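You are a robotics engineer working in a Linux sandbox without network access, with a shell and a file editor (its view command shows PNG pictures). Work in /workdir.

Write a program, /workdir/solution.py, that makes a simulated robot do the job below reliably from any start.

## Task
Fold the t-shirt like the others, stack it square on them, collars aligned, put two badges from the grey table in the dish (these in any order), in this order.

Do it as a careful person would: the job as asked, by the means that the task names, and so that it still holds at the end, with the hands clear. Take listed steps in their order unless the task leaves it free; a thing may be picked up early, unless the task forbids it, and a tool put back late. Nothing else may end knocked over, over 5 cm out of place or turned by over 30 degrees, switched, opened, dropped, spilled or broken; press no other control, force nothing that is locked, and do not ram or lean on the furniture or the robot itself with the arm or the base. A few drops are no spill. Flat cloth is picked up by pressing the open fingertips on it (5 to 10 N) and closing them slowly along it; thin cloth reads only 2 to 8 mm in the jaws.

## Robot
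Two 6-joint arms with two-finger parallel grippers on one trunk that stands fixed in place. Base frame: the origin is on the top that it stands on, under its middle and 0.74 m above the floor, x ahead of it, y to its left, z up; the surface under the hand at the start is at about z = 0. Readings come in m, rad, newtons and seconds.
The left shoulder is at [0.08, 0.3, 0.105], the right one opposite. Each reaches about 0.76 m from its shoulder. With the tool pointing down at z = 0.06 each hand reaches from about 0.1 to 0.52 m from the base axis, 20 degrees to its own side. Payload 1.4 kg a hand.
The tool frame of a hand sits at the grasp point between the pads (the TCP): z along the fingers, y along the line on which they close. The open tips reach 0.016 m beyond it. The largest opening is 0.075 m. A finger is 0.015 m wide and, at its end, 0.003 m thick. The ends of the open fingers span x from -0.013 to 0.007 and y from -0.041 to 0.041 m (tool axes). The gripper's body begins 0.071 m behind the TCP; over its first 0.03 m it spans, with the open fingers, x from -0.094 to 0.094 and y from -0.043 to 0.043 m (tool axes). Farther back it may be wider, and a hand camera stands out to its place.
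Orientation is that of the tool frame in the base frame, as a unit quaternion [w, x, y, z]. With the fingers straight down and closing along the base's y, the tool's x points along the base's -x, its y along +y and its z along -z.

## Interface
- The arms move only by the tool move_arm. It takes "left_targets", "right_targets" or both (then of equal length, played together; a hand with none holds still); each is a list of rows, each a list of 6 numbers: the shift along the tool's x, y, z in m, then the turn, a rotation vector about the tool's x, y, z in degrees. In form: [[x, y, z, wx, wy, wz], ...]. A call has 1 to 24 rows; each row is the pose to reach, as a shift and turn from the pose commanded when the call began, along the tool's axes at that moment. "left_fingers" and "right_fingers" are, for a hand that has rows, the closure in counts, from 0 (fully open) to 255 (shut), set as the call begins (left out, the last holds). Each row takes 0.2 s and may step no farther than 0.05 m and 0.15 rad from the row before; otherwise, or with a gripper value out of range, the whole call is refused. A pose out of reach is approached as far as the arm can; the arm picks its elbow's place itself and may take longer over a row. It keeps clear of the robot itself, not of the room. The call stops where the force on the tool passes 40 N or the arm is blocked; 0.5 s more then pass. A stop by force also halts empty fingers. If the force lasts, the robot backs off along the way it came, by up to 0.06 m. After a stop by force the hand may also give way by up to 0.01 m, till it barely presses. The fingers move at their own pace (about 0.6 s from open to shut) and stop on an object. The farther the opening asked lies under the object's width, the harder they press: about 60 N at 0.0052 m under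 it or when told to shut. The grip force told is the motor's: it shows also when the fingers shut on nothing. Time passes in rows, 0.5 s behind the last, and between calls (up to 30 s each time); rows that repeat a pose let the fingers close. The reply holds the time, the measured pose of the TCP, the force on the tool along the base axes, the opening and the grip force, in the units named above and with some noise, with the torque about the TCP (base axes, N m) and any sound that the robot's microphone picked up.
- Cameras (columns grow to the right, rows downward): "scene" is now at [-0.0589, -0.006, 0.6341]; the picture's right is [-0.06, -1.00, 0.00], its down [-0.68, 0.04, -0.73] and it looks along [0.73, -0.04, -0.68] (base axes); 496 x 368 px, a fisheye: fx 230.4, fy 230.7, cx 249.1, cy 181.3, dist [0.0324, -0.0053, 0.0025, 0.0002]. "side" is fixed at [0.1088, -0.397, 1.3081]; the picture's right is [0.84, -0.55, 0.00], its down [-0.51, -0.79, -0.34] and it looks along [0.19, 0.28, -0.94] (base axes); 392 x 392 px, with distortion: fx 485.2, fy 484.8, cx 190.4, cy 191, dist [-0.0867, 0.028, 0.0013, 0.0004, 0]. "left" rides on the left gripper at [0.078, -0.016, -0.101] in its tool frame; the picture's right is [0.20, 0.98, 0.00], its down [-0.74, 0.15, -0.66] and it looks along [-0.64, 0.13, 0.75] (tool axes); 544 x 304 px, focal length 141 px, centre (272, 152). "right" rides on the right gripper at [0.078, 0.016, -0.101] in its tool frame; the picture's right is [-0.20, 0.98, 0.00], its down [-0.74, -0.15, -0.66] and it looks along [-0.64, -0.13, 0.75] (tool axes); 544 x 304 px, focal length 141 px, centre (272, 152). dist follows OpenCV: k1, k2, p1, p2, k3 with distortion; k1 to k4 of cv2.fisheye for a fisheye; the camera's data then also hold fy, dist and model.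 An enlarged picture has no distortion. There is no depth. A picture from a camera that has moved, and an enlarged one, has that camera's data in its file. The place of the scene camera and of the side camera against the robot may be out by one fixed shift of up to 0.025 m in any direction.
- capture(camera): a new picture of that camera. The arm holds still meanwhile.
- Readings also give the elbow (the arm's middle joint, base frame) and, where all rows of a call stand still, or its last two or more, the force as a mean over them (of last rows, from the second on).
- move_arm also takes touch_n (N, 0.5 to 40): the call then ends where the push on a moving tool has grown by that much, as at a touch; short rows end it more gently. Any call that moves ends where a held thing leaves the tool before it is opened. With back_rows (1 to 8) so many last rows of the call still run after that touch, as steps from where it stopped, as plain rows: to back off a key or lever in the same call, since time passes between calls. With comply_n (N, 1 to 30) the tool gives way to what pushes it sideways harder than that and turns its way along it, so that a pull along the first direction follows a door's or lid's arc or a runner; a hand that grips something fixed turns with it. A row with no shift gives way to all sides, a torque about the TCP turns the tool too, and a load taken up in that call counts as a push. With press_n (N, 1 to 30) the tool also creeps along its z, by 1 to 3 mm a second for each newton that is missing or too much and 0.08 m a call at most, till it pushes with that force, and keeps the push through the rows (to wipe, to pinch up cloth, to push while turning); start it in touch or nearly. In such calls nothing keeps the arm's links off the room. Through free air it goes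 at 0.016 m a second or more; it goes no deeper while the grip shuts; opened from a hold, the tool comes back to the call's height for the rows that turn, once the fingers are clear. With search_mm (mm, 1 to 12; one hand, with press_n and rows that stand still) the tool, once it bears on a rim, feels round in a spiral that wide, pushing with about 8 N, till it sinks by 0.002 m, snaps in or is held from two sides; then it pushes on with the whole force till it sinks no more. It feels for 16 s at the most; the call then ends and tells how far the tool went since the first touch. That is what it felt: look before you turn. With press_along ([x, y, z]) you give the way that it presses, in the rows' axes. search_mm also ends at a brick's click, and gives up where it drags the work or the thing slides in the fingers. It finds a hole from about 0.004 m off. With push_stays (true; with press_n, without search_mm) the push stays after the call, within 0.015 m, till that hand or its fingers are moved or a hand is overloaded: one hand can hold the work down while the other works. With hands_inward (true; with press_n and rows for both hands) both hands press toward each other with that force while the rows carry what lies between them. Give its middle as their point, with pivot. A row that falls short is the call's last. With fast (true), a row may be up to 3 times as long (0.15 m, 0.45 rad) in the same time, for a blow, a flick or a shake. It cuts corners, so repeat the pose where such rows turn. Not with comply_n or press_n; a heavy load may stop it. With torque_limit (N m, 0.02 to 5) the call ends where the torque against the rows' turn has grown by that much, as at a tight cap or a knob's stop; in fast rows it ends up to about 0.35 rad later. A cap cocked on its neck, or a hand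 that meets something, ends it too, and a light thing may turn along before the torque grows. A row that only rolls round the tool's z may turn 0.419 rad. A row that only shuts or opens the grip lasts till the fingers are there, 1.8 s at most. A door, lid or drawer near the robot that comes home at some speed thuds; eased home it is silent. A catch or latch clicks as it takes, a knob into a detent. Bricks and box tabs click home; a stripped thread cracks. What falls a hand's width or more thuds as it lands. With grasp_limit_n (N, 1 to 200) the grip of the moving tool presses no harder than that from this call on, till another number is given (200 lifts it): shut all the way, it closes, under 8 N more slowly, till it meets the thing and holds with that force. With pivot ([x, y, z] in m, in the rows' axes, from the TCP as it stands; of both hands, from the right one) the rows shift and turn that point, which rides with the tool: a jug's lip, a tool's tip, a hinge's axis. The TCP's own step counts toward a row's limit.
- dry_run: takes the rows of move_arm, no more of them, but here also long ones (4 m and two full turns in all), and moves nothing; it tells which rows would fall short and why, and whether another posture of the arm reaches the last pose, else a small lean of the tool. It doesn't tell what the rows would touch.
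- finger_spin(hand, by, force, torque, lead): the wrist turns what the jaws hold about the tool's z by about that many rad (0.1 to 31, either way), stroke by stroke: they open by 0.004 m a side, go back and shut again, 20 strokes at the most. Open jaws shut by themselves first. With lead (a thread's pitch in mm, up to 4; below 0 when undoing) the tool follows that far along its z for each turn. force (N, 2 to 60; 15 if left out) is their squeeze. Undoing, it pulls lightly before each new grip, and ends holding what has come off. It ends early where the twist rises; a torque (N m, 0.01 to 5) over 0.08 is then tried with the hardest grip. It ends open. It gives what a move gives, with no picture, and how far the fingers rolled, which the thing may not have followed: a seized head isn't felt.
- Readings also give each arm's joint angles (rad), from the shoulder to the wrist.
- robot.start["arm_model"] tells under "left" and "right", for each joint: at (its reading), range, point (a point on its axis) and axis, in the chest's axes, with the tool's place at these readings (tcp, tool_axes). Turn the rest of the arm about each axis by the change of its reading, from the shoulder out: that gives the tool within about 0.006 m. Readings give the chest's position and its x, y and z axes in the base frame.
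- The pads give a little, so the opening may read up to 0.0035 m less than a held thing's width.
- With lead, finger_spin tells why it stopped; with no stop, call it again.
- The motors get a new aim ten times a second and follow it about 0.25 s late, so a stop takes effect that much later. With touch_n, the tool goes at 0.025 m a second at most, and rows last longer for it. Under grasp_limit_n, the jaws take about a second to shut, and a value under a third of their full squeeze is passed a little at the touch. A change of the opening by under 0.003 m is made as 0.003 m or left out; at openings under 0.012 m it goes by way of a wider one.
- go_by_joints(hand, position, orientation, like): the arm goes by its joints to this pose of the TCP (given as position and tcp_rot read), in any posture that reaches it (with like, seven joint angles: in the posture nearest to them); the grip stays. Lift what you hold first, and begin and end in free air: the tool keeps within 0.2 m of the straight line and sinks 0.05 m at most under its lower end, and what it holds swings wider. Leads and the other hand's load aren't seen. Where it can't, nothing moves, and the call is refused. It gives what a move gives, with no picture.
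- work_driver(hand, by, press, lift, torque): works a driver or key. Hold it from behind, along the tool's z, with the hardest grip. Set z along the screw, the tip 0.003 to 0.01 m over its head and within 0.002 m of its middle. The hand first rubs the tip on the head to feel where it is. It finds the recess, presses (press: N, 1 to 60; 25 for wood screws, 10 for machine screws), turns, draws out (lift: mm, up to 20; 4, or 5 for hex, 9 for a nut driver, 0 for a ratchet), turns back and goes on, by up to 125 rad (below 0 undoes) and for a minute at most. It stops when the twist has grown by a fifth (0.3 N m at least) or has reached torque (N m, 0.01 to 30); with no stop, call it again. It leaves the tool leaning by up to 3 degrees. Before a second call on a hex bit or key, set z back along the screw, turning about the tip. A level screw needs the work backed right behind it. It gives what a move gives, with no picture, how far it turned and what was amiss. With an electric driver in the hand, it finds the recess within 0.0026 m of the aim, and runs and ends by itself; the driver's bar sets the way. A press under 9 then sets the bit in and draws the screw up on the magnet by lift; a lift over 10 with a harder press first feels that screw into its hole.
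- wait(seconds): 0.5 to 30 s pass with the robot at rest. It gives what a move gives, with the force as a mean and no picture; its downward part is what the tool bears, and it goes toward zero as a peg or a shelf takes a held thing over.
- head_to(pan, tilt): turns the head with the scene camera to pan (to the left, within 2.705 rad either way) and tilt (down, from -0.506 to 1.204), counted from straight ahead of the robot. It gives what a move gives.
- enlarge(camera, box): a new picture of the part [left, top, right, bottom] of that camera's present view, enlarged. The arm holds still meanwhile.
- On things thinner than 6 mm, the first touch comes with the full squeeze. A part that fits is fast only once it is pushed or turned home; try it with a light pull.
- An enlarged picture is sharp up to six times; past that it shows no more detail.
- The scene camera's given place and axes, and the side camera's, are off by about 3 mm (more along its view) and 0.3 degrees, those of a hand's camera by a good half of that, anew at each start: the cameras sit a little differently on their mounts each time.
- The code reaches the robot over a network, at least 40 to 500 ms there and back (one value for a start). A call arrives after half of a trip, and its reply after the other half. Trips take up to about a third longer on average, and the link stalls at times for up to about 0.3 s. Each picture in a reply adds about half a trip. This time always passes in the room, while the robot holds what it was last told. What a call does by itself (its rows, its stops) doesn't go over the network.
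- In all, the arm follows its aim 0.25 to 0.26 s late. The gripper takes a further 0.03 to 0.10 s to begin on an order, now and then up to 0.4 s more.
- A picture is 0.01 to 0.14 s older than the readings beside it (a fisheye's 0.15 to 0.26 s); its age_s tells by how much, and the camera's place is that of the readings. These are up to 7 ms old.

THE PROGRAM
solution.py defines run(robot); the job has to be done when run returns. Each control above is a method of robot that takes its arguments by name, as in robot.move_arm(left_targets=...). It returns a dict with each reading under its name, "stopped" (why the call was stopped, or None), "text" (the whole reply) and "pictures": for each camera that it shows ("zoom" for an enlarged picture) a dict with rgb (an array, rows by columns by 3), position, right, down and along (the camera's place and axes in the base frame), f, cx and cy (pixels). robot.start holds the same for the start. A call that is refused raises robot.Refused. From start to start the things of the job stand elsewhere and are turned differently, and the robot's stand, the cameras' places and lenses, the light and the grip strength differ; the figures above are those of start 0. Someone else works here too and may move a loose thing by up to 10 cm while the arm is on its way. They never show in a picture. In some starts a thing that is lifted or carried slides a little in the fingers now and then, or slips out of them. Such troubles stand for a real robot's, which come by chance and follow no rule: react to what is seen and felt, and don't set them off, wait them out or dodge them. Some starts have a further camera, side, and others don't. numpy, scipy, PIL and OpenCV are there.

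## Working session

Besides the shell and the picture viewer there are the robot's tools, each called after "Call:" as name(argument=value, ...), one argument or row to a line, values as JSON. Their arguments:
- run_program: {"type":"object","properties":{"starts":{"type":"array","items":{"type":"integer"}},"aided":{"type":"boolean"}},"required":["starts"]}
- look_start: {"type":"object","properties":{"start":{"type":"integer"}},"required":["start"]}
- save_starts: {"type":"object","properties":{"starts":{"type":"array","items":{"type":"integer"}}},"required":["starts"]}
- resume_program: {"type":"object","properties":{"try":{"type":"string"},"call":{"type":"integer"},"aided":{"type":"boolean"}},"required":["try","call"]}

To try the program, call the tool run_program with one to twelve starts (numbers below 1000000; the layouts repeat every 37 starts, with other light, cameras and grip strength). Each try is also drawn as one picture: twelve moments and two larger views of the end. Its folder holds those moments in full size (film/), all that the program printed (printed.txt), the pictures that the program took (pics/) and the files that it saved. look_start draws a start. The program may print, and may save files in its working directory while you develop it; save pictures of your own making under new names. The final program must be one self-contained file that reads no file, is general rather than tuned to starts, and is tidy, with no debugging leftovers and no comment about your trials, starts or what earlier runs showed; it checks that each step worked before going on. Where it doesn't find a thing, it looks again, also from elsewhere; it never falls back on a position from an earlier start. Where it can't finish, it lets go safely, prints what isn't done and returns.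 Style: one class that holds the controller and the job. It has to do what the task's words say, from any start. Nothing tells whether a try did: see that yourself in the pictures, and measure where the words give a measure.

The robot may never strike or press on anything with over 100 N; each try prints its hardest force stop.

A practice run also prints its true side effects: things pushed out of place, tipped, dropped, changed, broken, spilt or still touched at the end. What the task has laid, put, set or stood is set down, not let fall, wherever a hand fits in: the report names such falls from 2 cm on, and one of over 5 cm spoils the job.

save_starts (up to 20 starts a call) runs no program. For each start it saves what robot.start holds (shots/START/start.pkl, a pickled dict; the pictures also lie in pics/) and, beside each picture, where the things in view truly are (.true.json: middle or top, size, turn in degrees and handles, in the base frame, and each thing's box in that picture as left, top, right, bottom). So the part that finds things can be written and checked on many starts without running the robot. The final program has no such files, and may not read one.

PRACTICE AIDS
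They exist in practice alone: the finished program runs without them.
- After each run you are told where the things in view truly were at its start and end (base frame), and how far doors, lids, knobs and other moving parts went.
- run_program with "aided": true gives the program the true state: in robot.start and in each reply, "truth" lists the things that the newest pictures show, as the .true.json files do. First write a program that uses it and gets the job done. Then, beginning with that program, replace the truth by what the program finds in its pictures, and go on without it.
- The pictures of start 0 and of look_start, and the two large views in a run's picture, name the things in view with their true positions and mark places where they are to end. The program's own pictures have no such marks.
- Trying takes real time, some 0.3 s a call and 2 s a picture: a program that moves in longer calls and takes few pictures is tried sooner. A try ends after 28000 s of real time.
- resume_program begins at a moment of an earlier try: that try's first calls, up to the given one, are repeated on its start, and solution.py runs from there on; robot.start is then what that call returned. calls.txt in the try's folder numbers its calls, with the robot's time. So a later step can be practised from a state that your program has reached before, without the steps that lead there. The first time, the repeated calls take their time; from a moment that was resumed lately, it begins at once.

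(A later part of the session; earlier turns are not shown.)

```bash
cd /workdir; mkdir -p dev v; cat > dev/summ.py <<'E'
import pickle, json, glob, numpy as np
for i in range(40):
    s=pickle.load(open(f'shots/{i}/start.pkl','rb'))
    th={}
    for f in glob.glob(f'shots/{i}/pics/*.true.json'):
        for t in json.load(open(f))['things']:
            th[(t['name'],str(t.get('centre',t.get('top'))))]=t
    print('==',i,list(s['pictures']),'head',s['head pan, tilt'],'cam',s['pictures']['scene']['position'], 'L',s['left_position'],'R',s['right_position'])
    for k in sorted(th):
        t=th[k]
        if t['name']=='badge dish': continue
        print('   ',t['name'],t.get('centre'),t.get('size'),t.get('yaw'),t.get('lies_open',''),t.get('top_z',''))
E
python3 dev/summ.py
```

```text
== 0 ['scene', 'right', 'left', 'side'] head [-0.059, 0.749] cam [-0.0589 -0.006   0.6341] L [0.3988, 0.2975, 0.132] R [0.3995, -0.2974, 0.1308]
    badge [0.407, -0.086, 0.008] [0.054, 0.034, 0.016] -54.0  
    badge [0.422, -0.382, 0.008] [0.054, 0.034, 0.016] -63.0  
    dish [0.437, -0.217, 0.015] [0.13, 0.11, 0.03] -8.0  
    folded yellow t-shirt [0.345, 0.471, 0.031] [0.189, 0.229, 0.021] 112.0  
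    folded yellow t-shirt [0.348, 0.476, 0.01] [0.189, 0.229, 0.021] 109.0  
    folded yellow t-shirt [0.349, 0.475, 0.052] [0.189, 0.229, 0.021] 111.0  
    yellow t-shirt [0.4, 0.068, 0.022] None None 0.22 0.065
== 1 ['scene', 'right', 'left', 'side'] head [0.415, 0.871] cam [-0.0747  0.0376  0.6221] L [0.3999, 0.2977, 0.1094] R [0.3988, -0.2981, 0.1308]
    badge [0.219, -0.21, 0.008] [0.054, 0.034, 0.016] 29.0  
    badge [0.348, -0.262, 0.008] [0.054, 0.034, 0.016] 105.0  
    dish [0.24, -0.051, 0.015] [0.13, 0.11, 0.03] -53.0  
    folded yellow t-shirt [0.281, 0.64, 0.031] [0.189, 0.229, 0.021] 64.0  
    folded yellow t-shirt [0.286, 0.646, 0.052] [0.189, 0.229, 0.021] 63.0  
    folded yellow t-shirt [0.289, 0.643, 0.01] [0.189, 0.229, 0.021] 62.0  
    yellow t-shirt [0.327, 0.207, 0.022] None None 0.21 0.065
== 2 ['scene', 'right', 'left', 'side'] head [-0.668, 0.867] cam [-0.0867 -0.058   0.6225] L [0.3994, 0.2975, 0.1289] R [0.0866, -0.6424, 0.1317]
    badge [0.214, -0.575, 0.008] [0.054, 0.034, 0.016] -122.0  
    badge [0.539, -0.418, 0.008] [0.054, 0.034, 0.016] 176.0  
    dish [0.007, -0.527, 0.015] [0.13, 0.11, 0.03] 41.0  
    folded yellow t-shirt [0.376, 0.15, 0.031] [0.189, 0.229, 0.021] 80.0  
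    folded yellow t-shirt [0.382, 0.147, 0.052] [0.189, 0.229, 0.021] 79.0  
    folded yellow t-shirt [0.383, 0.154, 0.01] [0.189, 0.229, 0.021] 78.0  
    yellow t-shirt [0.424, -0.139, 0.022] None None 0.22 0.065
== 3 ['scene', 'right', 'left', 'side'] head [-0.508, 0.803] cam [-0.0745 -0.0475  0.6286] L [0.3993, 0.2974, 0.1239] R [0.3982, -0.2974, 0.1308]
    badge [0.162, -0.005, 0.008] [0.054, 0.034, 0.016] 105.0  
    badge [0.462, -0.165, 0.008] [0.054, 0.034, 0.016] 119.0  
    dish [0.278, -0.208, 0.015] [0.13, 0.11, 0.03] 83.0  
    folded yellow t-shirt [0.277, 0.422, 0.031] [0.189, 0.229, 0.021] 102.0  
    folded yellow t-shirt [0.281, 0.429, 0.01] [0.189, 0.229, 0.021] 100.0  
    folded yellow t-shirt [0.283, 0.433, 0.052] [0.189, 0.229, 0.021] 101.0  
    yellow t-shirt [0.447, 0.047, 0.022] None None 0.22 0.065
== 4 ['scene', 'right', 'left', 'side'] head [-0.038, 0.66] cam [-0.0539 -0.0041  0.6433] L [0.3987, 0.298, 0.1348] R [0.3971, -0.2983, 0.132]
    badge [0.48, -0.273, 0.008] [0.054, 0.034, 0.016] -92.0  
    badge [0.515, -0.119, 0.008] [0.054, 0.034, 0.016] -73.0  
    dish [0.318, -0.099, 0.015] [0.13, 0.11, 0.03] -15.0  
    folded yellow t-shirt [0.364, 0.503, 0.031] [0.189, 0.229, 0.021] 121.0  
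    folded yellow t-shirt [0.366, 0.505, 0.052] [0.189, 0.229, 0.021] 120.0  
    folded yellow t-shirt [0.366, 0.511, 0.01] [0.189, 0.229, 0.021] 118.0  
    yellow t-shirt [0.37, 0.205, 0.022] None None 0.22 0.065
== 5 ['scene', 'right', 'left', 'side'] head [0.471, 1.201] cam [-0.1021  0.0294  0.5959] L [0.3994, 0.2968, 0.1188] R [0.3986, -0.2981, 0.1311]
    badge [0.267, -0.218, 0.008] [0.054, 0.034, 0.016] 166.0  
    badge [0.412, -0.285, 0.008] [0.054, 0.034, 0.016] 138.0  
    dish [0.455, -0.06, 0.015] [0.13, 0.11, 0.03] 78.0  
    folded yellow t-shirt [0.343, 0.626, 0.031] [0.189, 0.229, 0.021] 114.0  
    folded yellow t-shirt [0.345, 0.632, 0.01] [0.189, 0.229, 0.021] 111.0  
    folded yellow t-shirt [0.346, 0.629, 0.052] [0.189, 0.229, 0.021] 113.0  
    yellow t-shirt [0.394, 0.239, 0.022] None None 0.22 0.065
== 6 ['scene', 'right', 'left', 'side'] head [-0.428, 0.773] cam [-0.0691 -0.0414  0.6316] L [0.3987, 0.2973, 0.1349] R [0.1582, -0.5399, 0.1313]
    badge [0.416, -0.609, 0.008] [0.054, 0.034, 0.016] 145.0  
    badge [0.42, -0.301, 0.008] [0.054, 0.034, 0.016] -175.0  
    dish [0.145, -0.516, 0.015] [0.13, 0.11, 0.03] -31.0  
    fire extinguisher [0.801, 0.459, 0.07] [0.198, 0.166, 0.507] 0.0  
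    folded yellow t-shirt [0.312, 0.254, 0.031] [0.189, 0.229, 0.021] 115.0  
    folded yellow t-shirt [0.315, 0.256, 0.052] [0.189, 0.229, 0.021] 114.0  
    folded yellow t-shirt [0.315, 0.26, 0.01] [0.189, 0.229, 0.021] 112.0  
    yellow t-shirt [0.263, -0.038, 0.022] None None 0.22 0.065
== 7 ['scene', 'right', 'left', 'side'] head [0.185, 0.988] cam [-0.0773  0.0155  0.6117] L [0.3966, 0.297, 0.132] R [0.3982, -0.2979, 0.1309]
    badge [0.093, -0.151, 0.008] [0.054, 0.034, 0.016] -71.0  
    badge [0.303, -0.264, 0.008] [0.054, 0.034, 0.016] 81.0  
    dish [0.396, -0.051, 0.015] [0.13, 0.11, 0.03] 149.0  
    folded yellow t-shirt [0.334, 0.518, 0.031] [0.189, 0.229, 0.021] 114.0  
    folded yellow t-shirt [0.336, 0.524, 0.01] [0.189, 0.229, 0.021] 111.0  
    folded yellow t-shirt [0.337, 0.521, 0.052] [0.189, 0.229, 0.021] 113.0  
    yellow t-shirt [0.349, 0.276, 0.022] None None 0.22 0.065
== 8 ['scene', 'right', 'left', 'side'] head [0.016, 0.853] cam [-0.0657  0.0015  0.6237] L [0.3989, 0.2974, 0.1222] R [0.2485, -0.4848, 0.131]
    badge [0.451, 0.037, 0.008] [0.054, 0.034, 0.016] 4.0  
    badge [0.502, -0.307, 0.008] [0.054, 0.034, 0.016] 70.0  
    dish [0.258, -0.238, 0.015] [0.13, 0.11, 0.03] -45.0  
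    folded yellow t-shirt [0.368, 0.592, 0.031] [0.189, 0.229, 0.021] 108.0  
    folded yellow t-shirt [0.371, 0.597, 0.01] [0.189, 0.229, 0.021] 105.0  
    folded yellow t-shirt [0.373, 0.599, 0.052] [0.189, 0.229, 0.021] 107.0  
    yellow t-shirt [0.32, 0.222, 0.022] None None 0.22 0.065
== 9 ['scene', 'right', 'left', 'side'] head [-0.569, 1.141] cam [-0.1006 -0.0381  0.5998] L [0.3991, 0.2977, 0.1237] R [0.3971, -0.2975, 0.1314]
    badge [0.154, -0.676, 0.008] [0.054, 0.034, 0.016] 17.0  
    badge [0.428, -0.451, 0.008] [0.054, 0.034, 0.016] -17.0  
    dish [0.039, -0.483, 0.015] [0.13, 0.11, 0.03] 168.0  
    folded yellow t-shirt [0.395, 0.26, 0.031] [0.189, 0.229, 0.021] 59.0  
    folded yellow t-shirt [0.4, 0.265, 0.052] [0.189, 0.229, 0.021] 58.0  
    folded yellow t-shirt [0.403, 0.262, 0.01] [0.189, 0.229, 0.021] 57.0  
    yellow t-shirt [0.399, -0.103, 0.022] None None 0.22 0.065
== 10 ['scene', 'right', 'left', 'side'] head [0.251, 1.1] cam [-0.0879  0.0184  0.6028] L [0.3984, 0.298, 0.1319] R [0.3991, -0.2979, 0.1308]
    badge [0.229, -0.097, 0.008] [0.054, 0.034, 0.016] 83.0  
    badge [0.396, -0.242, 0.008] [0.054, 0.034, 0.016] 30.0  
    dish [0.419, -0.101, 0.015] [0.13, 0.11, 0.03] -177.0  
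    folded yellow t-shirt [0.334, 0.58, 0.031] [0.189, 0.229, 0.021] 111.0  
    folded yellow t-shirt [0.337, 0.586, 0.01] [0.189, 0.229, 0.021] 108.0  
    folded yellow t-shirt [0.338, 0.585, 0.052] [0.189, 0.229, 0.021] 109.0  
    yellow t-shirt [0.312, 0.162, 0.022] None None 0.22 0.065
== 11 ['scene', 'right', 'left', 'side'] head [-0.562, 1.189] cam [-0.104  -0.0352  0.5966] L [0.3978, 0.2975, 0.1321] R [0.3993, -0.2977, 0.1311]
    badge [0.132, -0.134, 0.008] [0.054, 0.034, 0.016] 102.0  
    badge [0.391, -0.288, 0.008] [0.054, 0.034, 0.016] 145.0  
    dish [0.23, -0.363, 0.015] [0.13, 0.11, 0.03] -128.0  
    folded yellow t-shirt [0.335, 0.409, 0.031] [0.189, 0.229, 0.021] 106.0  
    folded yellow t-shirt [0.338, 0.414, 0.01] [0.189, 0.229, 0.021] 104.0  
    folded yellow t-shirt [0.34, 0.417, 0.052] [0.189, 0.229, 0.021] 105.0  
    yellow t-shirt [0.321, 0.074, 0.022] None None 0.22 0.065
== 12 ['scene', 'right', 'left', 'side'] head [-0.571, 0.99] cam [-0.0893 -0.0455  0.6116] L [0.3993, 0.2976, 0.1214] R [0.1576, -0.5379, 0.1311]
    badge [0.442, -0.646, 0.008] [0.054, 0.034, 0.016] 17.0  
    badge [0.528, -0.241, 0.008] [0.054, 0.034, 0.016] 14.0  
    dish [0.079, -0.559, 0.015] [0.13, 0.11, 0.03] 53.0  
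    folded yellow t-shirt [0.304, 0.249, 0.031] [0.189, 0.229, 0.021] 107.0  
    folded yellow t-shirt [0.307, 0.254, 0.01] [0.189, 0.229, 0.021] 104.0  
    folded yellow t-shirt [0.309, 0.256, 0.052] [0.189, 0.229, 0.021] 106.0  
    yellow t-shirt [0.301, -0.118, 0.022] None None 0.22 0.065
== 13 ['scene', 'right', 'left', 'side'] head [0.436, 0.719] cam [-0.0667  0.0435  0.6371] L [0.3999, 0.2972, 0.116] R [0.3986, -0.2977, 0.1311]
    badge [0.461, 0.058, 0.008] [0.054, 0.034, 0.016] 19.0  
    badge [0.489, -0.145, 0.008] [0.054, 0.034, 0.016] -15.0  
    dish [0.331, 0.026, 0.015] [0.13, 0.11, 0.03] -179.0  
    folded yellow t-shirt [0.37, 0.605, 0.031] [0.189, 0.229, 0.021] 93.0  
    folded yellow t-shirt [0.376, 0.613, 0.01] [0.189, 0.229, 0.021] 90.0  
    folded yellow t-shirt [0.377, 0.612, 0.052] [0.189, 0.229, 0.021] 92.0  
    yellow t-shirt [0.327, 0.248, 0.022] None None 0.22 0.065
== 14 ['scene', 'right', 'left', 'side'] head [-0.124, 1.201] cam [-0.0955 -0.0081  0.5959] L [0.3987, 0.2972, 0.1326] R [0.3975, -0.298, 0.1315]
    badge [0.111, -0.119, 0.008] [0.054, 0.034, 0.016] 52.0  
    badge [0.491, -0.153, 0.008] [0.054, 0.034, 0.016] -107.0  
    dish [0.398, -0.025, 0.015] [0.13, 0.11, 0.03] -80.0  
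    folded yellow t-shirt [0.254, 0.518, 0.031] [0.189, 0.229, 0.021] 99.0  
    folded yellow t-shirt [0.259, 0.525, 0.01] [0.189, 0.229, 0.021] 96.0  
    folded yellow t-shirt [0.261, 0.529, 0.052] [0.189, 0.229, 0.021] 98.0  
    yellow t-shirt [0.376, 0.214, 0.022] None None 0.22 0.065
== 15 ['scene', 'right', 'left', 'side'] head [-0.005, 0.74] cam [-5.830e-02 -5.000e-04  6.348e-01] L [0.3978, 0.2969, 0.1315] R [0.3985, -0.2976, 0.1307]
    badge [0.504, -0.104, 0.008] [0.054, 0.034, 0.016] -70.0  
    badge [0.538, -0.196, 0.008] [0.054, 0.034, 0.016] 137.0  
    dish [0.252, -0.226, 0.015] [0.13, 0.11, 0.03] 128.0  
    folded yellow t-shirt [0.373, 0.42, 0.031] [0.189, 0.229, 0.021] 66.0  
    folded yellow t-shirt [0.379, 0.425, 0.052] [0.189, 0.229, 0.021] 65.0  
    folded yellow t-shirt [0.381, 0.422, 0.01] [0.189, 0.229, 0.021] 64.0  
    yellow t-shirt [0.405, 0.165, 0.022] None None 0.22 0.065
== 16 ['scene', 'right', 'left', 'side'] head [0.169, 1.201] cam [-0.096   0.011   0.5959] L [0.3986, 0.2974, 0.1232] R [0.3989, -0.2978, 0.1309]
    badge [0.209, -0.146, 0.008] [0.054, 0.034, 0.016] 172.0  
    badge [0.419, 0.035, 0.008] [0.054, 0.034, 0.016] 168.0  
    dish [0.34, -0.113, 0.015] [0.13, 0.11, 0.03] -91.0  
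    folded yellow t-shirt [0.332, 0.479, 0.031] [0.189, 0.229, 0.021] 107.0  
    folded yellow t-shirt [0.335, 0.484, 0.01] [0.189, 0.229, 0.021] 104.0  
    folded yellow t-shirt [0.337, 0.487, 0.052] [0.189, 0.229, 0.021] 106.0  
    yellow t-shirt [0.346, 0.157, 0.022] None None 0.22 0.065
== 17 ['scene', 'right', 'left', 'side'] head [0.066, 0.791] cam [-0.0615  0.0066  0.6299] L [0.398, 0.2974, 0.1321] R [0.3978, -0.2972, 0.1312]
    badge [0.24, 0.022, 0.008] [0.054, 0.034, 0.016] -14.0  
    badge [0.457, 0.0, 0.008] [0.054, 0.034, 0.016] 127.0  
    dish [0.383, -0.138, 0.015] [0.13, 0.11, 0.03] 115.0  
    folded yellow t-shirt [0.302, 0.596, 0.031] [0.189, 0.229, 0.021] 123.0  
    folded yellow t-shirt [0.303, 0.599, 0.052] [0.189, 0.229, 0.021] 122.0  
    folded yellow t-shirt [0.303, 0.605, 0.01] [0.189, 0.229, 0.021] 121.0  
    yellow t-shirt [0.35, 0.209, 0.022] None None 0.22 0.065
== 18 ['scene', 'right', 'left', 'side'] head [0.096, 1.201] cam [-0.0953  0.0062  0.5959] L [0.3988, 0.2975, 0.1317] R [0.3983, -0.2979, 0.1312]
    badge [0.232, -0.312, 0.008] [0.054, 0.034, 0.016] 116.0  
    badge [0.389, -0.364, 0.008] [0.054, 0.034, 0.016] 71.0  
    dish [0.205, -0.16, 0.015] [0.13, 0.11, 0.03] 136.0  
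    folded yellow t-shirt [0.286, 0.316, 0.031] [0.189, 0.229, 0.021] 70.0  
    folded yellow t-shirt [0.291, 0.318, 0.052] [0.189, 0.229, 0.021] 69.0  
    folded yellow t-shirt [0.294, 0.318, 0.01] [0.189, 0.229, 0.021] 68.0  
    yellow t-shirt [0.339, 0.055, 0.022] None None 0.22 0.065
== 19 ['scene', 'right', 'left', 'side'] head [-0.466, 1.056] cam [-0.0899 -0.0352  0.6062] L [0.3984, 0.2977, 0.1262] R [0.3999, -0.2974, 0.1306]
    badge [0.252, -0.22, 0.008] [0.054, 0.034, 0.016] -27.0  
    badge [0.415, -0.306, 0.008] [0.054, 0.034, 0.016] -14.0  
    dish [0.121, -0.564, 0.015] [0.13, 0.11, 0.03] -54.0  
    fire extinguisher [0.801, 0.459, 0.07] [0.198, 0.166, 0.507] 0.0  
    folded yellow t-shirt [0.325, 0.222, 0.031] [0.189, 0.229, 0.021] 73.0  
    folded yellow t-shirt [0.33, 0.223, 0.052] [0.189, 0.229, 0.021] 72.0  
    folded yellow t-shirt [0.332, 0.224, 0.01] [0.189, 0.229, 0.021] 70.0  
    yellow t-shirt [0.343, -0.053, 0.022] None None 0.22 0.065
== 20 ['scene', 'right', 'left', 'side'] head [-0.586, 0.846] cam [-0.0809 -0.0526  0.6245] L [0.3987, 0.2976, 0.1336] R [0.1583, -0.5395, 0.1316]
    badge [0.285, -0.534, 0.008] [0.054, 0.034, 0.016] -165.0  
    badge [0.455, -0.304, 0.008] [0.054, 0.034, 0.016] -90.0  
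    dish [0.104, -0.546, 0.015] [0.13, 0.11, 0.03] -5.0  
    fire extinguisher [0.751, 0.409, 0.07] [0.198, 0.166, 0.507] 0.0  
    folded yellow t-shirt [0.284, 0.205, 0.031] [0.189, 0.229, 0.021] 92.0  
    folded yellow t-shirt [0.292, 0.211, 0.052] [0.189, 0.229, 0.021] 90.0  
    folded yellow t-shirt [0.292, 0.213, 0.01] [0.189, 0.229, 0.021] 89.0  
    yellow t-shirt [0.289, -0.139, 0.022] None None 0.22 0.065
== 21 ['scene', 'right', 'left', 'side'] head [0.098, 1.201] cam [-0.0954  0.0063  0.5959] L [0.3979, 0.2975, 0.1328] R [0.3972, -0.2976, 0.1316]
    badge [0.112, 0.069, 0.008] [0.054, 0.034, 0.016] 140.0  
    badge [0.278, 0.271, 0.008] [0.054, 0.034, 0.016] 132.0  
    dish [0.434, 0.166, 0.015] [0.13, 0.11, 0.03] 101.0  
    folded yellow t-shirt [0.175, -0.559, 0.052] [0.189, 0.229, 0.021] -71.0  
    folded yellow t-shirt [0.176, -0.559, 0.01] [0.189, 0.229, 0.021] -72.0  
    folded yellow t-shirt [0.179, -0.554, 0.031] [0.189, 0.229, 0.021] -70.0  
    yellow t-shirt [0.235, -0.192, 0.022] None None 0.22 0.065
== 22 ['scene', 'right', 'left', 'side'] head [0.126, 0.806] cam [-0.0631  0.0122  0.6284] L [0.3986, 0.2979, 0.1346] R [0.3981, -0.2975, 0.1312]
    badge [0.222, -0.165, 0.008] [0.054, 0.034, 0.016] 137.0  
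    badge [0.395, -0.319, 0.008] [0.054, 0.034, 0.016] 12.0  
    dish [0.232, 0.015, 0.015] [0.13, 0.11, 0.03] -76.0  
    folded yellow t-shirt [0.223, 0.604, 0.031] [0.189, 0.229, 0.021] 64.0  
    folded yellow t-shirt [0.228, 0.61, 0.052] [0.189, 0.229, 0.021] 63.0  
    folded yellow t-shirt [0.231, 0.607, 0.01] [0.189, 0.229, 0.021] 61.0  
    yellow t-shirt [0.265, 0.252, 0.022] None None 0.22 0.065
== 23 ['scene', 'right', 'left', 'side'] head [-0.098, 1.14] cam [-0.0895 -0.007   0.6   ] L [0.3988, 0.2975, 0.1319] R [0.3985, -0.2978, 0.131]
    badge [0.412, -0.217, 0.008] [0.054, 0.034, 0.016] -53.0  
    badge [0.424, -0.029, 0.008] [0.054, 0.034, 0.016] -94.0  
    dish [0.212, -0.242, 0.015] [0.13, 0.11, 0.03] 65.0  
    folded yellow t-shirt [0.325, 0.506, 0.031] [0.189, 0.229, 0.021] 85.0  
    folded yellow t-shirt [0.331, 0.506, 0.052] [0.189, 0.229, 0.021] 83.0  
    folded yellow t-shirt [0.332, 0.513, 0.01] [0.189, 0.229, 0.021] 82.0  
    yellow t-shirt [0.364, 0.117, 0.022] None None 0.22 0.065
== 24 ['scene', 'right', 'left', 'side'] head [0.007, 1.018] cam [-7.820e-02  5.000e-04  6.094e-01] L [0.3976, 0.2974, 0.1322] R [0.3983, -0.2978, 0.1306]
    badge [0.222, -0.136, 0.008] [0.054, 0.034, 0.016] 120.0  
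    badge [0.302, -0.251, 0.008] [0.054, 0.034, 0.016] 142.0  
    dish [0.375, -0.068, 0.015] [0.13, 0.11, 0.03] 156.0  
    folded yellow t-shirt [0.335, 0.577, 0.031] [0.189, 0.229, 0.021] 116.0  
    folded yellow t-shirt [0.337, 0.583, 0.01] [0.189, 0.229, 0.021] 113.0  
    folded yellow t-shirt [0.338, 0.579, 0.052] [0.189, 0.229, 0.021] 115.0  
    yellow t-shirt [0.36, 0.194, 0.022] None None 0.22 0.065
== 25 ['scene', 'right', 'left', 'side'] head [-0.215, 1.168] cam [-0.0935 -0.0146  0.598 ] L [0.3987, 0.2978, 0.132] R [0.3981, -0.2979, 0.1309]
    badge [0.114, 0.078, 0.008] [0.054, 0.034, 0.016] 153.0  
    badge [0.338, 0.254, 0.008] [0.054, 0.034, 0.016] -133.0  
    dish [0.53, 0.221, 0.015] [0.13, 0.11, 0.03] 99.0  
    folded yellow t-shirt [0.274, -0.363, 0.052] [0.189, 0.229, 0.021] -78.0  
    folded yellow t-shirt [0.276, -0.359, 0.01] [0.189, 0.229, 0.021] -80.0  
    folded yellow t-shirt [0.279, -0.352, 0.031] [0.189, 0.229, 0.021] -77.0  
    yellow t-shirt [0.214, -0.187, 0.022] None None 0.22 0.065
== 26 ['scene', 'right', 'left', 'side'] head [-0.29, 1.201] cam [-0.0977 -0.0185  0.5959] L [0.3986, 0.2973, 0.1245] R [0.3995, -0.2977, 0.131]
    badge [0.153, 0.057, 0.008] [0.054, 0.034, 0.016] -4.0  
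    badge [0.155, 0.149, 0.008] [0.054, 0.034, 0.016] -168.0  
    dish [0.481, 0.26, 0.015] [0.13, 0.11, 0.03] 132.0  
    folded yellow t-shirt [0.258, -0.571, 0.052] [0.189, 0.229, 0.021] -78.0  
    folded yellow t-shirt [0.26, -0.567, 0.01] [0.189, 0.229, 0.021] -79.0  
    folded yellow t-shirt [0.263, -0.561, 0.031] [0.189, 0.229, 0.021] -77.0  
    yellow t-shirt [0.23, -0.252, 0.022] None None 0.22 0.065
== 27 ['scene', 'right', 'left', 'side'] head [-0.489, 0.571] cam [-0.0626 -0.0518  0.653 ] L [0.399, 0.2973, 0.1196] R [0.1571, -0.538, 0.1312]
    badge [0.471, -0.35, 0.008] [0.054, 0.034, 0.016] 2.0  
    badge [0.49, -0.513, 0.008] [0.054, 0.034, 0.016] 94.0  
    dish [0.086, -0.507, 0.015] [0.13, 0.11, 0.03] -146.0  
    folded yellow t-shirt [0.276, 0.157, 0.031] [0.189, 0.229, 0.021] 124.0  
    folded yellow t-shirt [0.277, 0.16, 0.052] [0.189, 0.229, 0.021] 122.0  
    folded yellow t-shirt [0.277, 0.165, 0.01] [0.189, 0.229, 0.021] 121.0  
    yellow t-shirt [0.38, -0.082, 0.022] None None 0.22 0.065
== 28 ['scene', 'right', 'left', 'side'] head [0.12, 0.812] cam [-0.0634  0.0118  0.6278] L [0.3977, 0.2971, 0.1354] R [0.3991, -0.2977, 0.1311]
    badge [0.239, 0.092, 0.008] [0.054, 0.034, 0.016] -28.0  
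    badge [0.491, -0.043, 0.008] [0.054, 0.034, 0.016] 160.0  
    dish [0.477, -0.173, 0.015] [0.13, 0.11, 0.03] -134.0  
    folded yellow t-shirt [0.335, 0.485, 0.031] [0.189, 0.229, 0.021] 86.0  
    folded yellow t-shirt [0.341, 0.486, 0.052] [0.189, 0.229, 0.021] 84.0  
    folded yellow t-shirt [0.341, 0.493, 0.01] [0.189, 0.229, 0.021] 83.0  
    yellow t-shirt [0.361, 0.221, 0.022] None None 0.22 0.065
== 29 ['scene', 'right', 'left', 'side'] head [-0.286, 1.201] cam [-0.0976 -0.0183  0.5959] L [0.3967, 0.297, 0.1329] R [0.3979, -0.2972, 0.1309]
    badge [0.375, -0.188, 0.008] [0.054, 0.034, 0.016] -173.0  
    badge [0.455, -0.296, 0.008] [0.054, 0.034, 0.016] -87.0  
    dish [0.196, -0.462, 0.015] [0.13, 0.11, 0.03] 126.0  
    folded yellow t-shirt [0.276, 0.264, 0.031] [0.189, 0.229, 0.021] 62.0  
    folded yellow t-shirt [0.28, 0.27, 0.052] [0.189, 0.229, 0.021] 61.0  
    folded yellow t-shirt [0.284, 0.267, 0.01] [0.189, 0.229, 0.021] 60.0  
    yellow t-shirt [0.389, 0.013, 0.022] None None 0.22 0.065
== 30 ['scene', 'right', 'left', 'side'] head [-0.387, 1.201] cam [-0.0998 -0.0246  0.5959] L [0.3995, 0.2971, 0.1238] R [0.3985, -0.2975, 0.1308]
    badge [0.127, -0.132, 0.008] [0.054, 0.034, 0.016] -142.0  
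    badge [0.171, -0.006, 0.008] [0.054, 0.034, 0.016] -156.0  
    dish [0.26, -0.275, 0.015] [0.13, 0.11, 0.03] 85.0  
    folded yellow t-shirt [0.35, 0.61, 0.031] [0.189, 0.229, 0.021] 61.0  
    folded yellow t-shirt [0.355, 0.616, 0.052] [0.189, 0.229, 0.021] 60.0  
    folded yellow t-shirt [0.358, 0.613, 0.01] [0.189, 0.229, 0.021] 59.0  
    yellow t-shirt [0.256, 0.242, 0.022] None None 0.22 0.065
== 31 ['scene', 'right', 'left', 'side'] head [-0.349, 1.201] cam [-0.0989 -0.0222  0.5959] L [0.3999, 0.2971, 0.1119] R [0.3991, -0.2978, 0.1308]
    badge [0.171, -0.218, 0.008] [0.054, 0.034, 0.016] 156.0  
    badge [0.455, -0.353, 0.008] [0.054, 0.034, 0.016] -59.0  
    dish [0.245, -0.096, 0.015] [0.13, 0.11, 0.03] -163.0  
    folded yellow t-shirt [0.327, 0.394, 0.031] [0.189, 0.229, 0.021] 119.0  
    folded yellow t-shirt [0.329, 0.396, 0.052] [0.189, 0.229, 0.021] 118.0  
    folded yellow t-shirt [0.329, 0.402, 0.01] [0.189, 0.229, 0.021] 116.0  
    yellow t-shirt [0.347, 0.141, 0.022] None None 0.22 0.065
== 32 ['scene', 'right', 'left', 'side'] head [-0.106, 1.026] cam [-0.0795 -0.0086  0.6086] L [0.3995, 0.2972, 0.121] R [0.3982, -0.297, 0.131]
    badge [0.105, -0.022, 0.008] [0.054, 0.034, 0.016] 169.0  
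    badge [0.526, -0.247, 0.008] [0.054, 0.034, 0.016] 24.0  
    dish [0.249, -0.271, 0.015] [0.13, 0.11, 0.03] -29.0  
    folded yellow t-shirt [0.392, 0.441, 0.031] [0.189, 0.229, 0.021] 67.0  
    folded yellow t-shirt [0.397, 0.446, 0.052] [0.189, 0.229, 0.021] 66.0  
    folded yellow t-shirt [0.399, 0.443, 0.01] [0.189, 0.229, 0.021] 64.0  
    yellow t-shirt [0.305, 0.205, 0.022] None None 0.22 0.065
== 33 ['scene', 'right', 'left', 'side'] head [-0.937, 1.201] cam [-0.1216 -0.0524  0.5959] L [0.3989, 0.2974, 0.1292] R [0.1582, -0.5389, 0.1314]
    badge [0.219, -0.372, 0.008] [0.054, 0.034, 0.016] -90.0  
    badge [0.437, -0.516, 0.008] [0.054, 0.034, 0.016] 126.0  
    dish [0.015, -0.509, 0.015] [0.13, 0.11, 0.03] -115.0  
    folded yellow t-shirt [0.303, 0.244, 0.031] [0.189, 0.229, 0.021] 118.0  
    folded yellow t-shirt [0.305, 0.247, 0.052] [0.189, 0.229, 0.021] 116.0  
    folded yellow t-shirt [0.305, 0.253, 0.01] [0.189, 0.229, 0.021] 115.0  
    yellow t-shirt [0.404, -0.077, 0.022] None None 0.22 0.065
== 34 ['scene', 'right', 'left', 'side'] head [-0.431, 0.883] cam [-0.0762 -0.0386  0.621 ] L [0.3989, 0.2975, 0.1259] R [0.1587, -0.5399, 0.1315]
    badge [0.393, -0.348, 0.008] [0.054, 0.034, 0.016] 13.0  
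    badge [0.397, -0.503, 0.008] [0.054, 0.034, 0.016] 148.0  
    dish [0.072, -0.529, 0.015] [0.13, 0.11, 0.03] 22.0  
    fire extinguisher [0.801, 0.359, 0.07] [0.198, 0.166, 0.507] 0.0  
    folded yellow t-shirt [0.256, 0.229, 0.031] [0.189, 0.229, 0.021] 91.0  
    folded yellow t-shirt [0.264, 0.234, 0.052] [0.189, 0.229, 0.021] 90.0  
    folded yellow t-shirt [0.264, 0.237, 0.01] [0.189, 0.229, 0.021] 89.0  
    yellow t-shirt [0.311, -0.186, 0.022] None None 0.22 0.065
== 35 ['scene', 'right', 'left', 'side'] head [-0.049, 1.201] cam [-0.0951 -0.0031  0.5958] L [0.3986, 0.2969, 0.1322] R [0.3981, -0.2972, 0.1313]
    badge [0.253, -0.235, 0.008] [0.054, 0.034, 0.016] 108.0  
    badge [0.47, -0.165, 0.008] [0.054, 0.034, 0.016] -6.0  
    dish [0.322, -0.075, 0.015] [0.13, 0.11, 0.03] -28.0  
    folded yellow t-shirt [0.289, 0.458, 0.031] [0.189, 0.229, 0.021] 101.0  
    folded yellow t-shirt [0.293, 0.465, 0.01] [0.189, 0.229, 0.021] 99.0  
    folded yellow t-shirt [0.295, 0.469, 0.052] [0.189, 0.229, 0.021] 100.0  
    yellow t-shirt [0.28, 0.182, 0.022] None None 0.22 0.065
== 36 ['scene', 'right', 'left', 'side'] head [-0.098, 0.763] cam [-0.0601 -0.0098  0.6326] L [0.3986, 0.2975, 0.118] R [0.1063, -0.5493, 0.1311]
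    badge [0.17, -0.424, 0.008] [0.054, 0.034, 0.016] -34.0  
    badge [0.262, -0.33, 0.008] [0.054, 0.034, 0.016] -42.0  
    folded yellow t-shirt [0.281, 0.476, 0.031] [0.189, 0.229, 0.021] 67.0  
    folded yellow t-shirt [0.286, 0.48, 0.052] [0.189, 0.229, 0.021] 66.0  
    folded yellow t-shirt [0.289, 0.477, 0.01] [0.189, 0.229, 0.021] 65.0  
    yellow t-shirt [0.339, 0.086, 0.022] None None 0.22 0.065
== 37 ['scene', 'right', 'left', 'side'] head [-0.312, 0.958] cam [-0.0776 -0.0266  0.6143] L [0.3987, 0.2973, 0.132] R [0.3994, -0.2973, 0.1307]
    badge [0.407, -0.086, 0.008] [0.054, 0.034, 0.016] -54.0  
    badge [0.422, -0.382, 0.008] [0.054, 0.034, 0.016] -63.0  
    dish [0.437, -0.217, 0.015] [0.13, 0.11, 0.03] -8.0  
    folded yellow t-shirt [0.345, 0.471, 0.031] [0.189, 0.229, 0.021] 112.0  
    folded yellow t-shirt [0.348, 0.476, 0.01] [0.189, 0.229, 0.021] 109.0  
    folded yellow t-shirt [0.349, 0.475, 0.052] [0.189, 0.229, 0.021] 111.0  
    yellow t-shirt [0.4, 0.068, 0.022] None None 0.22 0.065
== 38 ['scene', 'right', 'left', 'side'] head [0.356, 0.745] cam [-0.0649  0.0354  0.6345] L [0.3995, 0.2974, 0.109] R [0.3988, -0.2976, 0.131]
    badge [0.219, -0.21, 0.008] [0.054, 0.034, 0.016] 29.0  
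    badge [0.348, -0.262, 0.008] [0.054, 0.034, 0.016] 105.0  
    dish [0.24, -0.051, 0.015] [0.13, 0.11, 0.03] -53.0  
    folded yellow t-shirt [0.281, 0.64, 0.031] [0.189, 0.229, 0.021] 64.0  
    folded yellow t-shirt [0.286, 0.646, 0.052] [0.189, 0.229, 0.021] 63.0  
    folded yellow t-shirt [0.289, 0.643, 0.01] [0.189, 0.229, 0.021] 62.0  
    yellow t-shirt [0.327, 0.207, 0.022] None None 0.21 0.065
== 39 ['scene', 'right', 'left', 'side'] head [-0.459, 1.201] cam [-0.1018 -0.0288  0.5958] L [0.3988, 0.2974, 0.1287] R [0.0862, -0.6427, 0.1319]
    badge [0.214, -0.575, 0.008] [0.054, 0.034, 0.016] -122.0  
    badge [0.539, -0.418, 0.008] [0.054, 0.034, 0.016] 176.0  
    dish [0.007, -0.527, 0.015] [0.13, 0.11, 0.03] 41.0  
    folded yellow t-shirt [0.376, 0.15, 0.031] [0.189, 0.229, 0.021] 80.0  
    folded yellow t-shirt [0.382, 0.147, 0.052] [0.189, 0.229, 0.021] 79.0  
    folded yellow t-shirt [0.383, 0.154, 0.01] [0.189, 0.229, 0.021] 78.0  
    yellow t-shirt [0.424, -0.139, 0.022] None None 0.22 0.065
```

```bash
cd /workdir; cat > dev/mont.py <<'E'
import pickle, numpy as np, cv2
for name,rg in (('a',range(0,12)),('b',range(12,24)),('c',range(24,36))):
    ims=[]
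    for i in rg:
        s=pickle.load(open(f'shots/{i}/start.pkl','rb'))
        im=s['pictures']['scene']['rgb'][:,:,::-1].copy()
        cv2.putText(im,str(i),(5,25),0,0.8,(255,255,255),2)
        ims.append(cv2.resize(im,(496,368)))
    m=np.vstack([np.hstack(ims[r*4:r*4+4]) for r in range(3)])
    cv2.imwrite(f'v/scene_{name}.png',m)
E
python3 dev/mont.py
```

```text
(no output)
```

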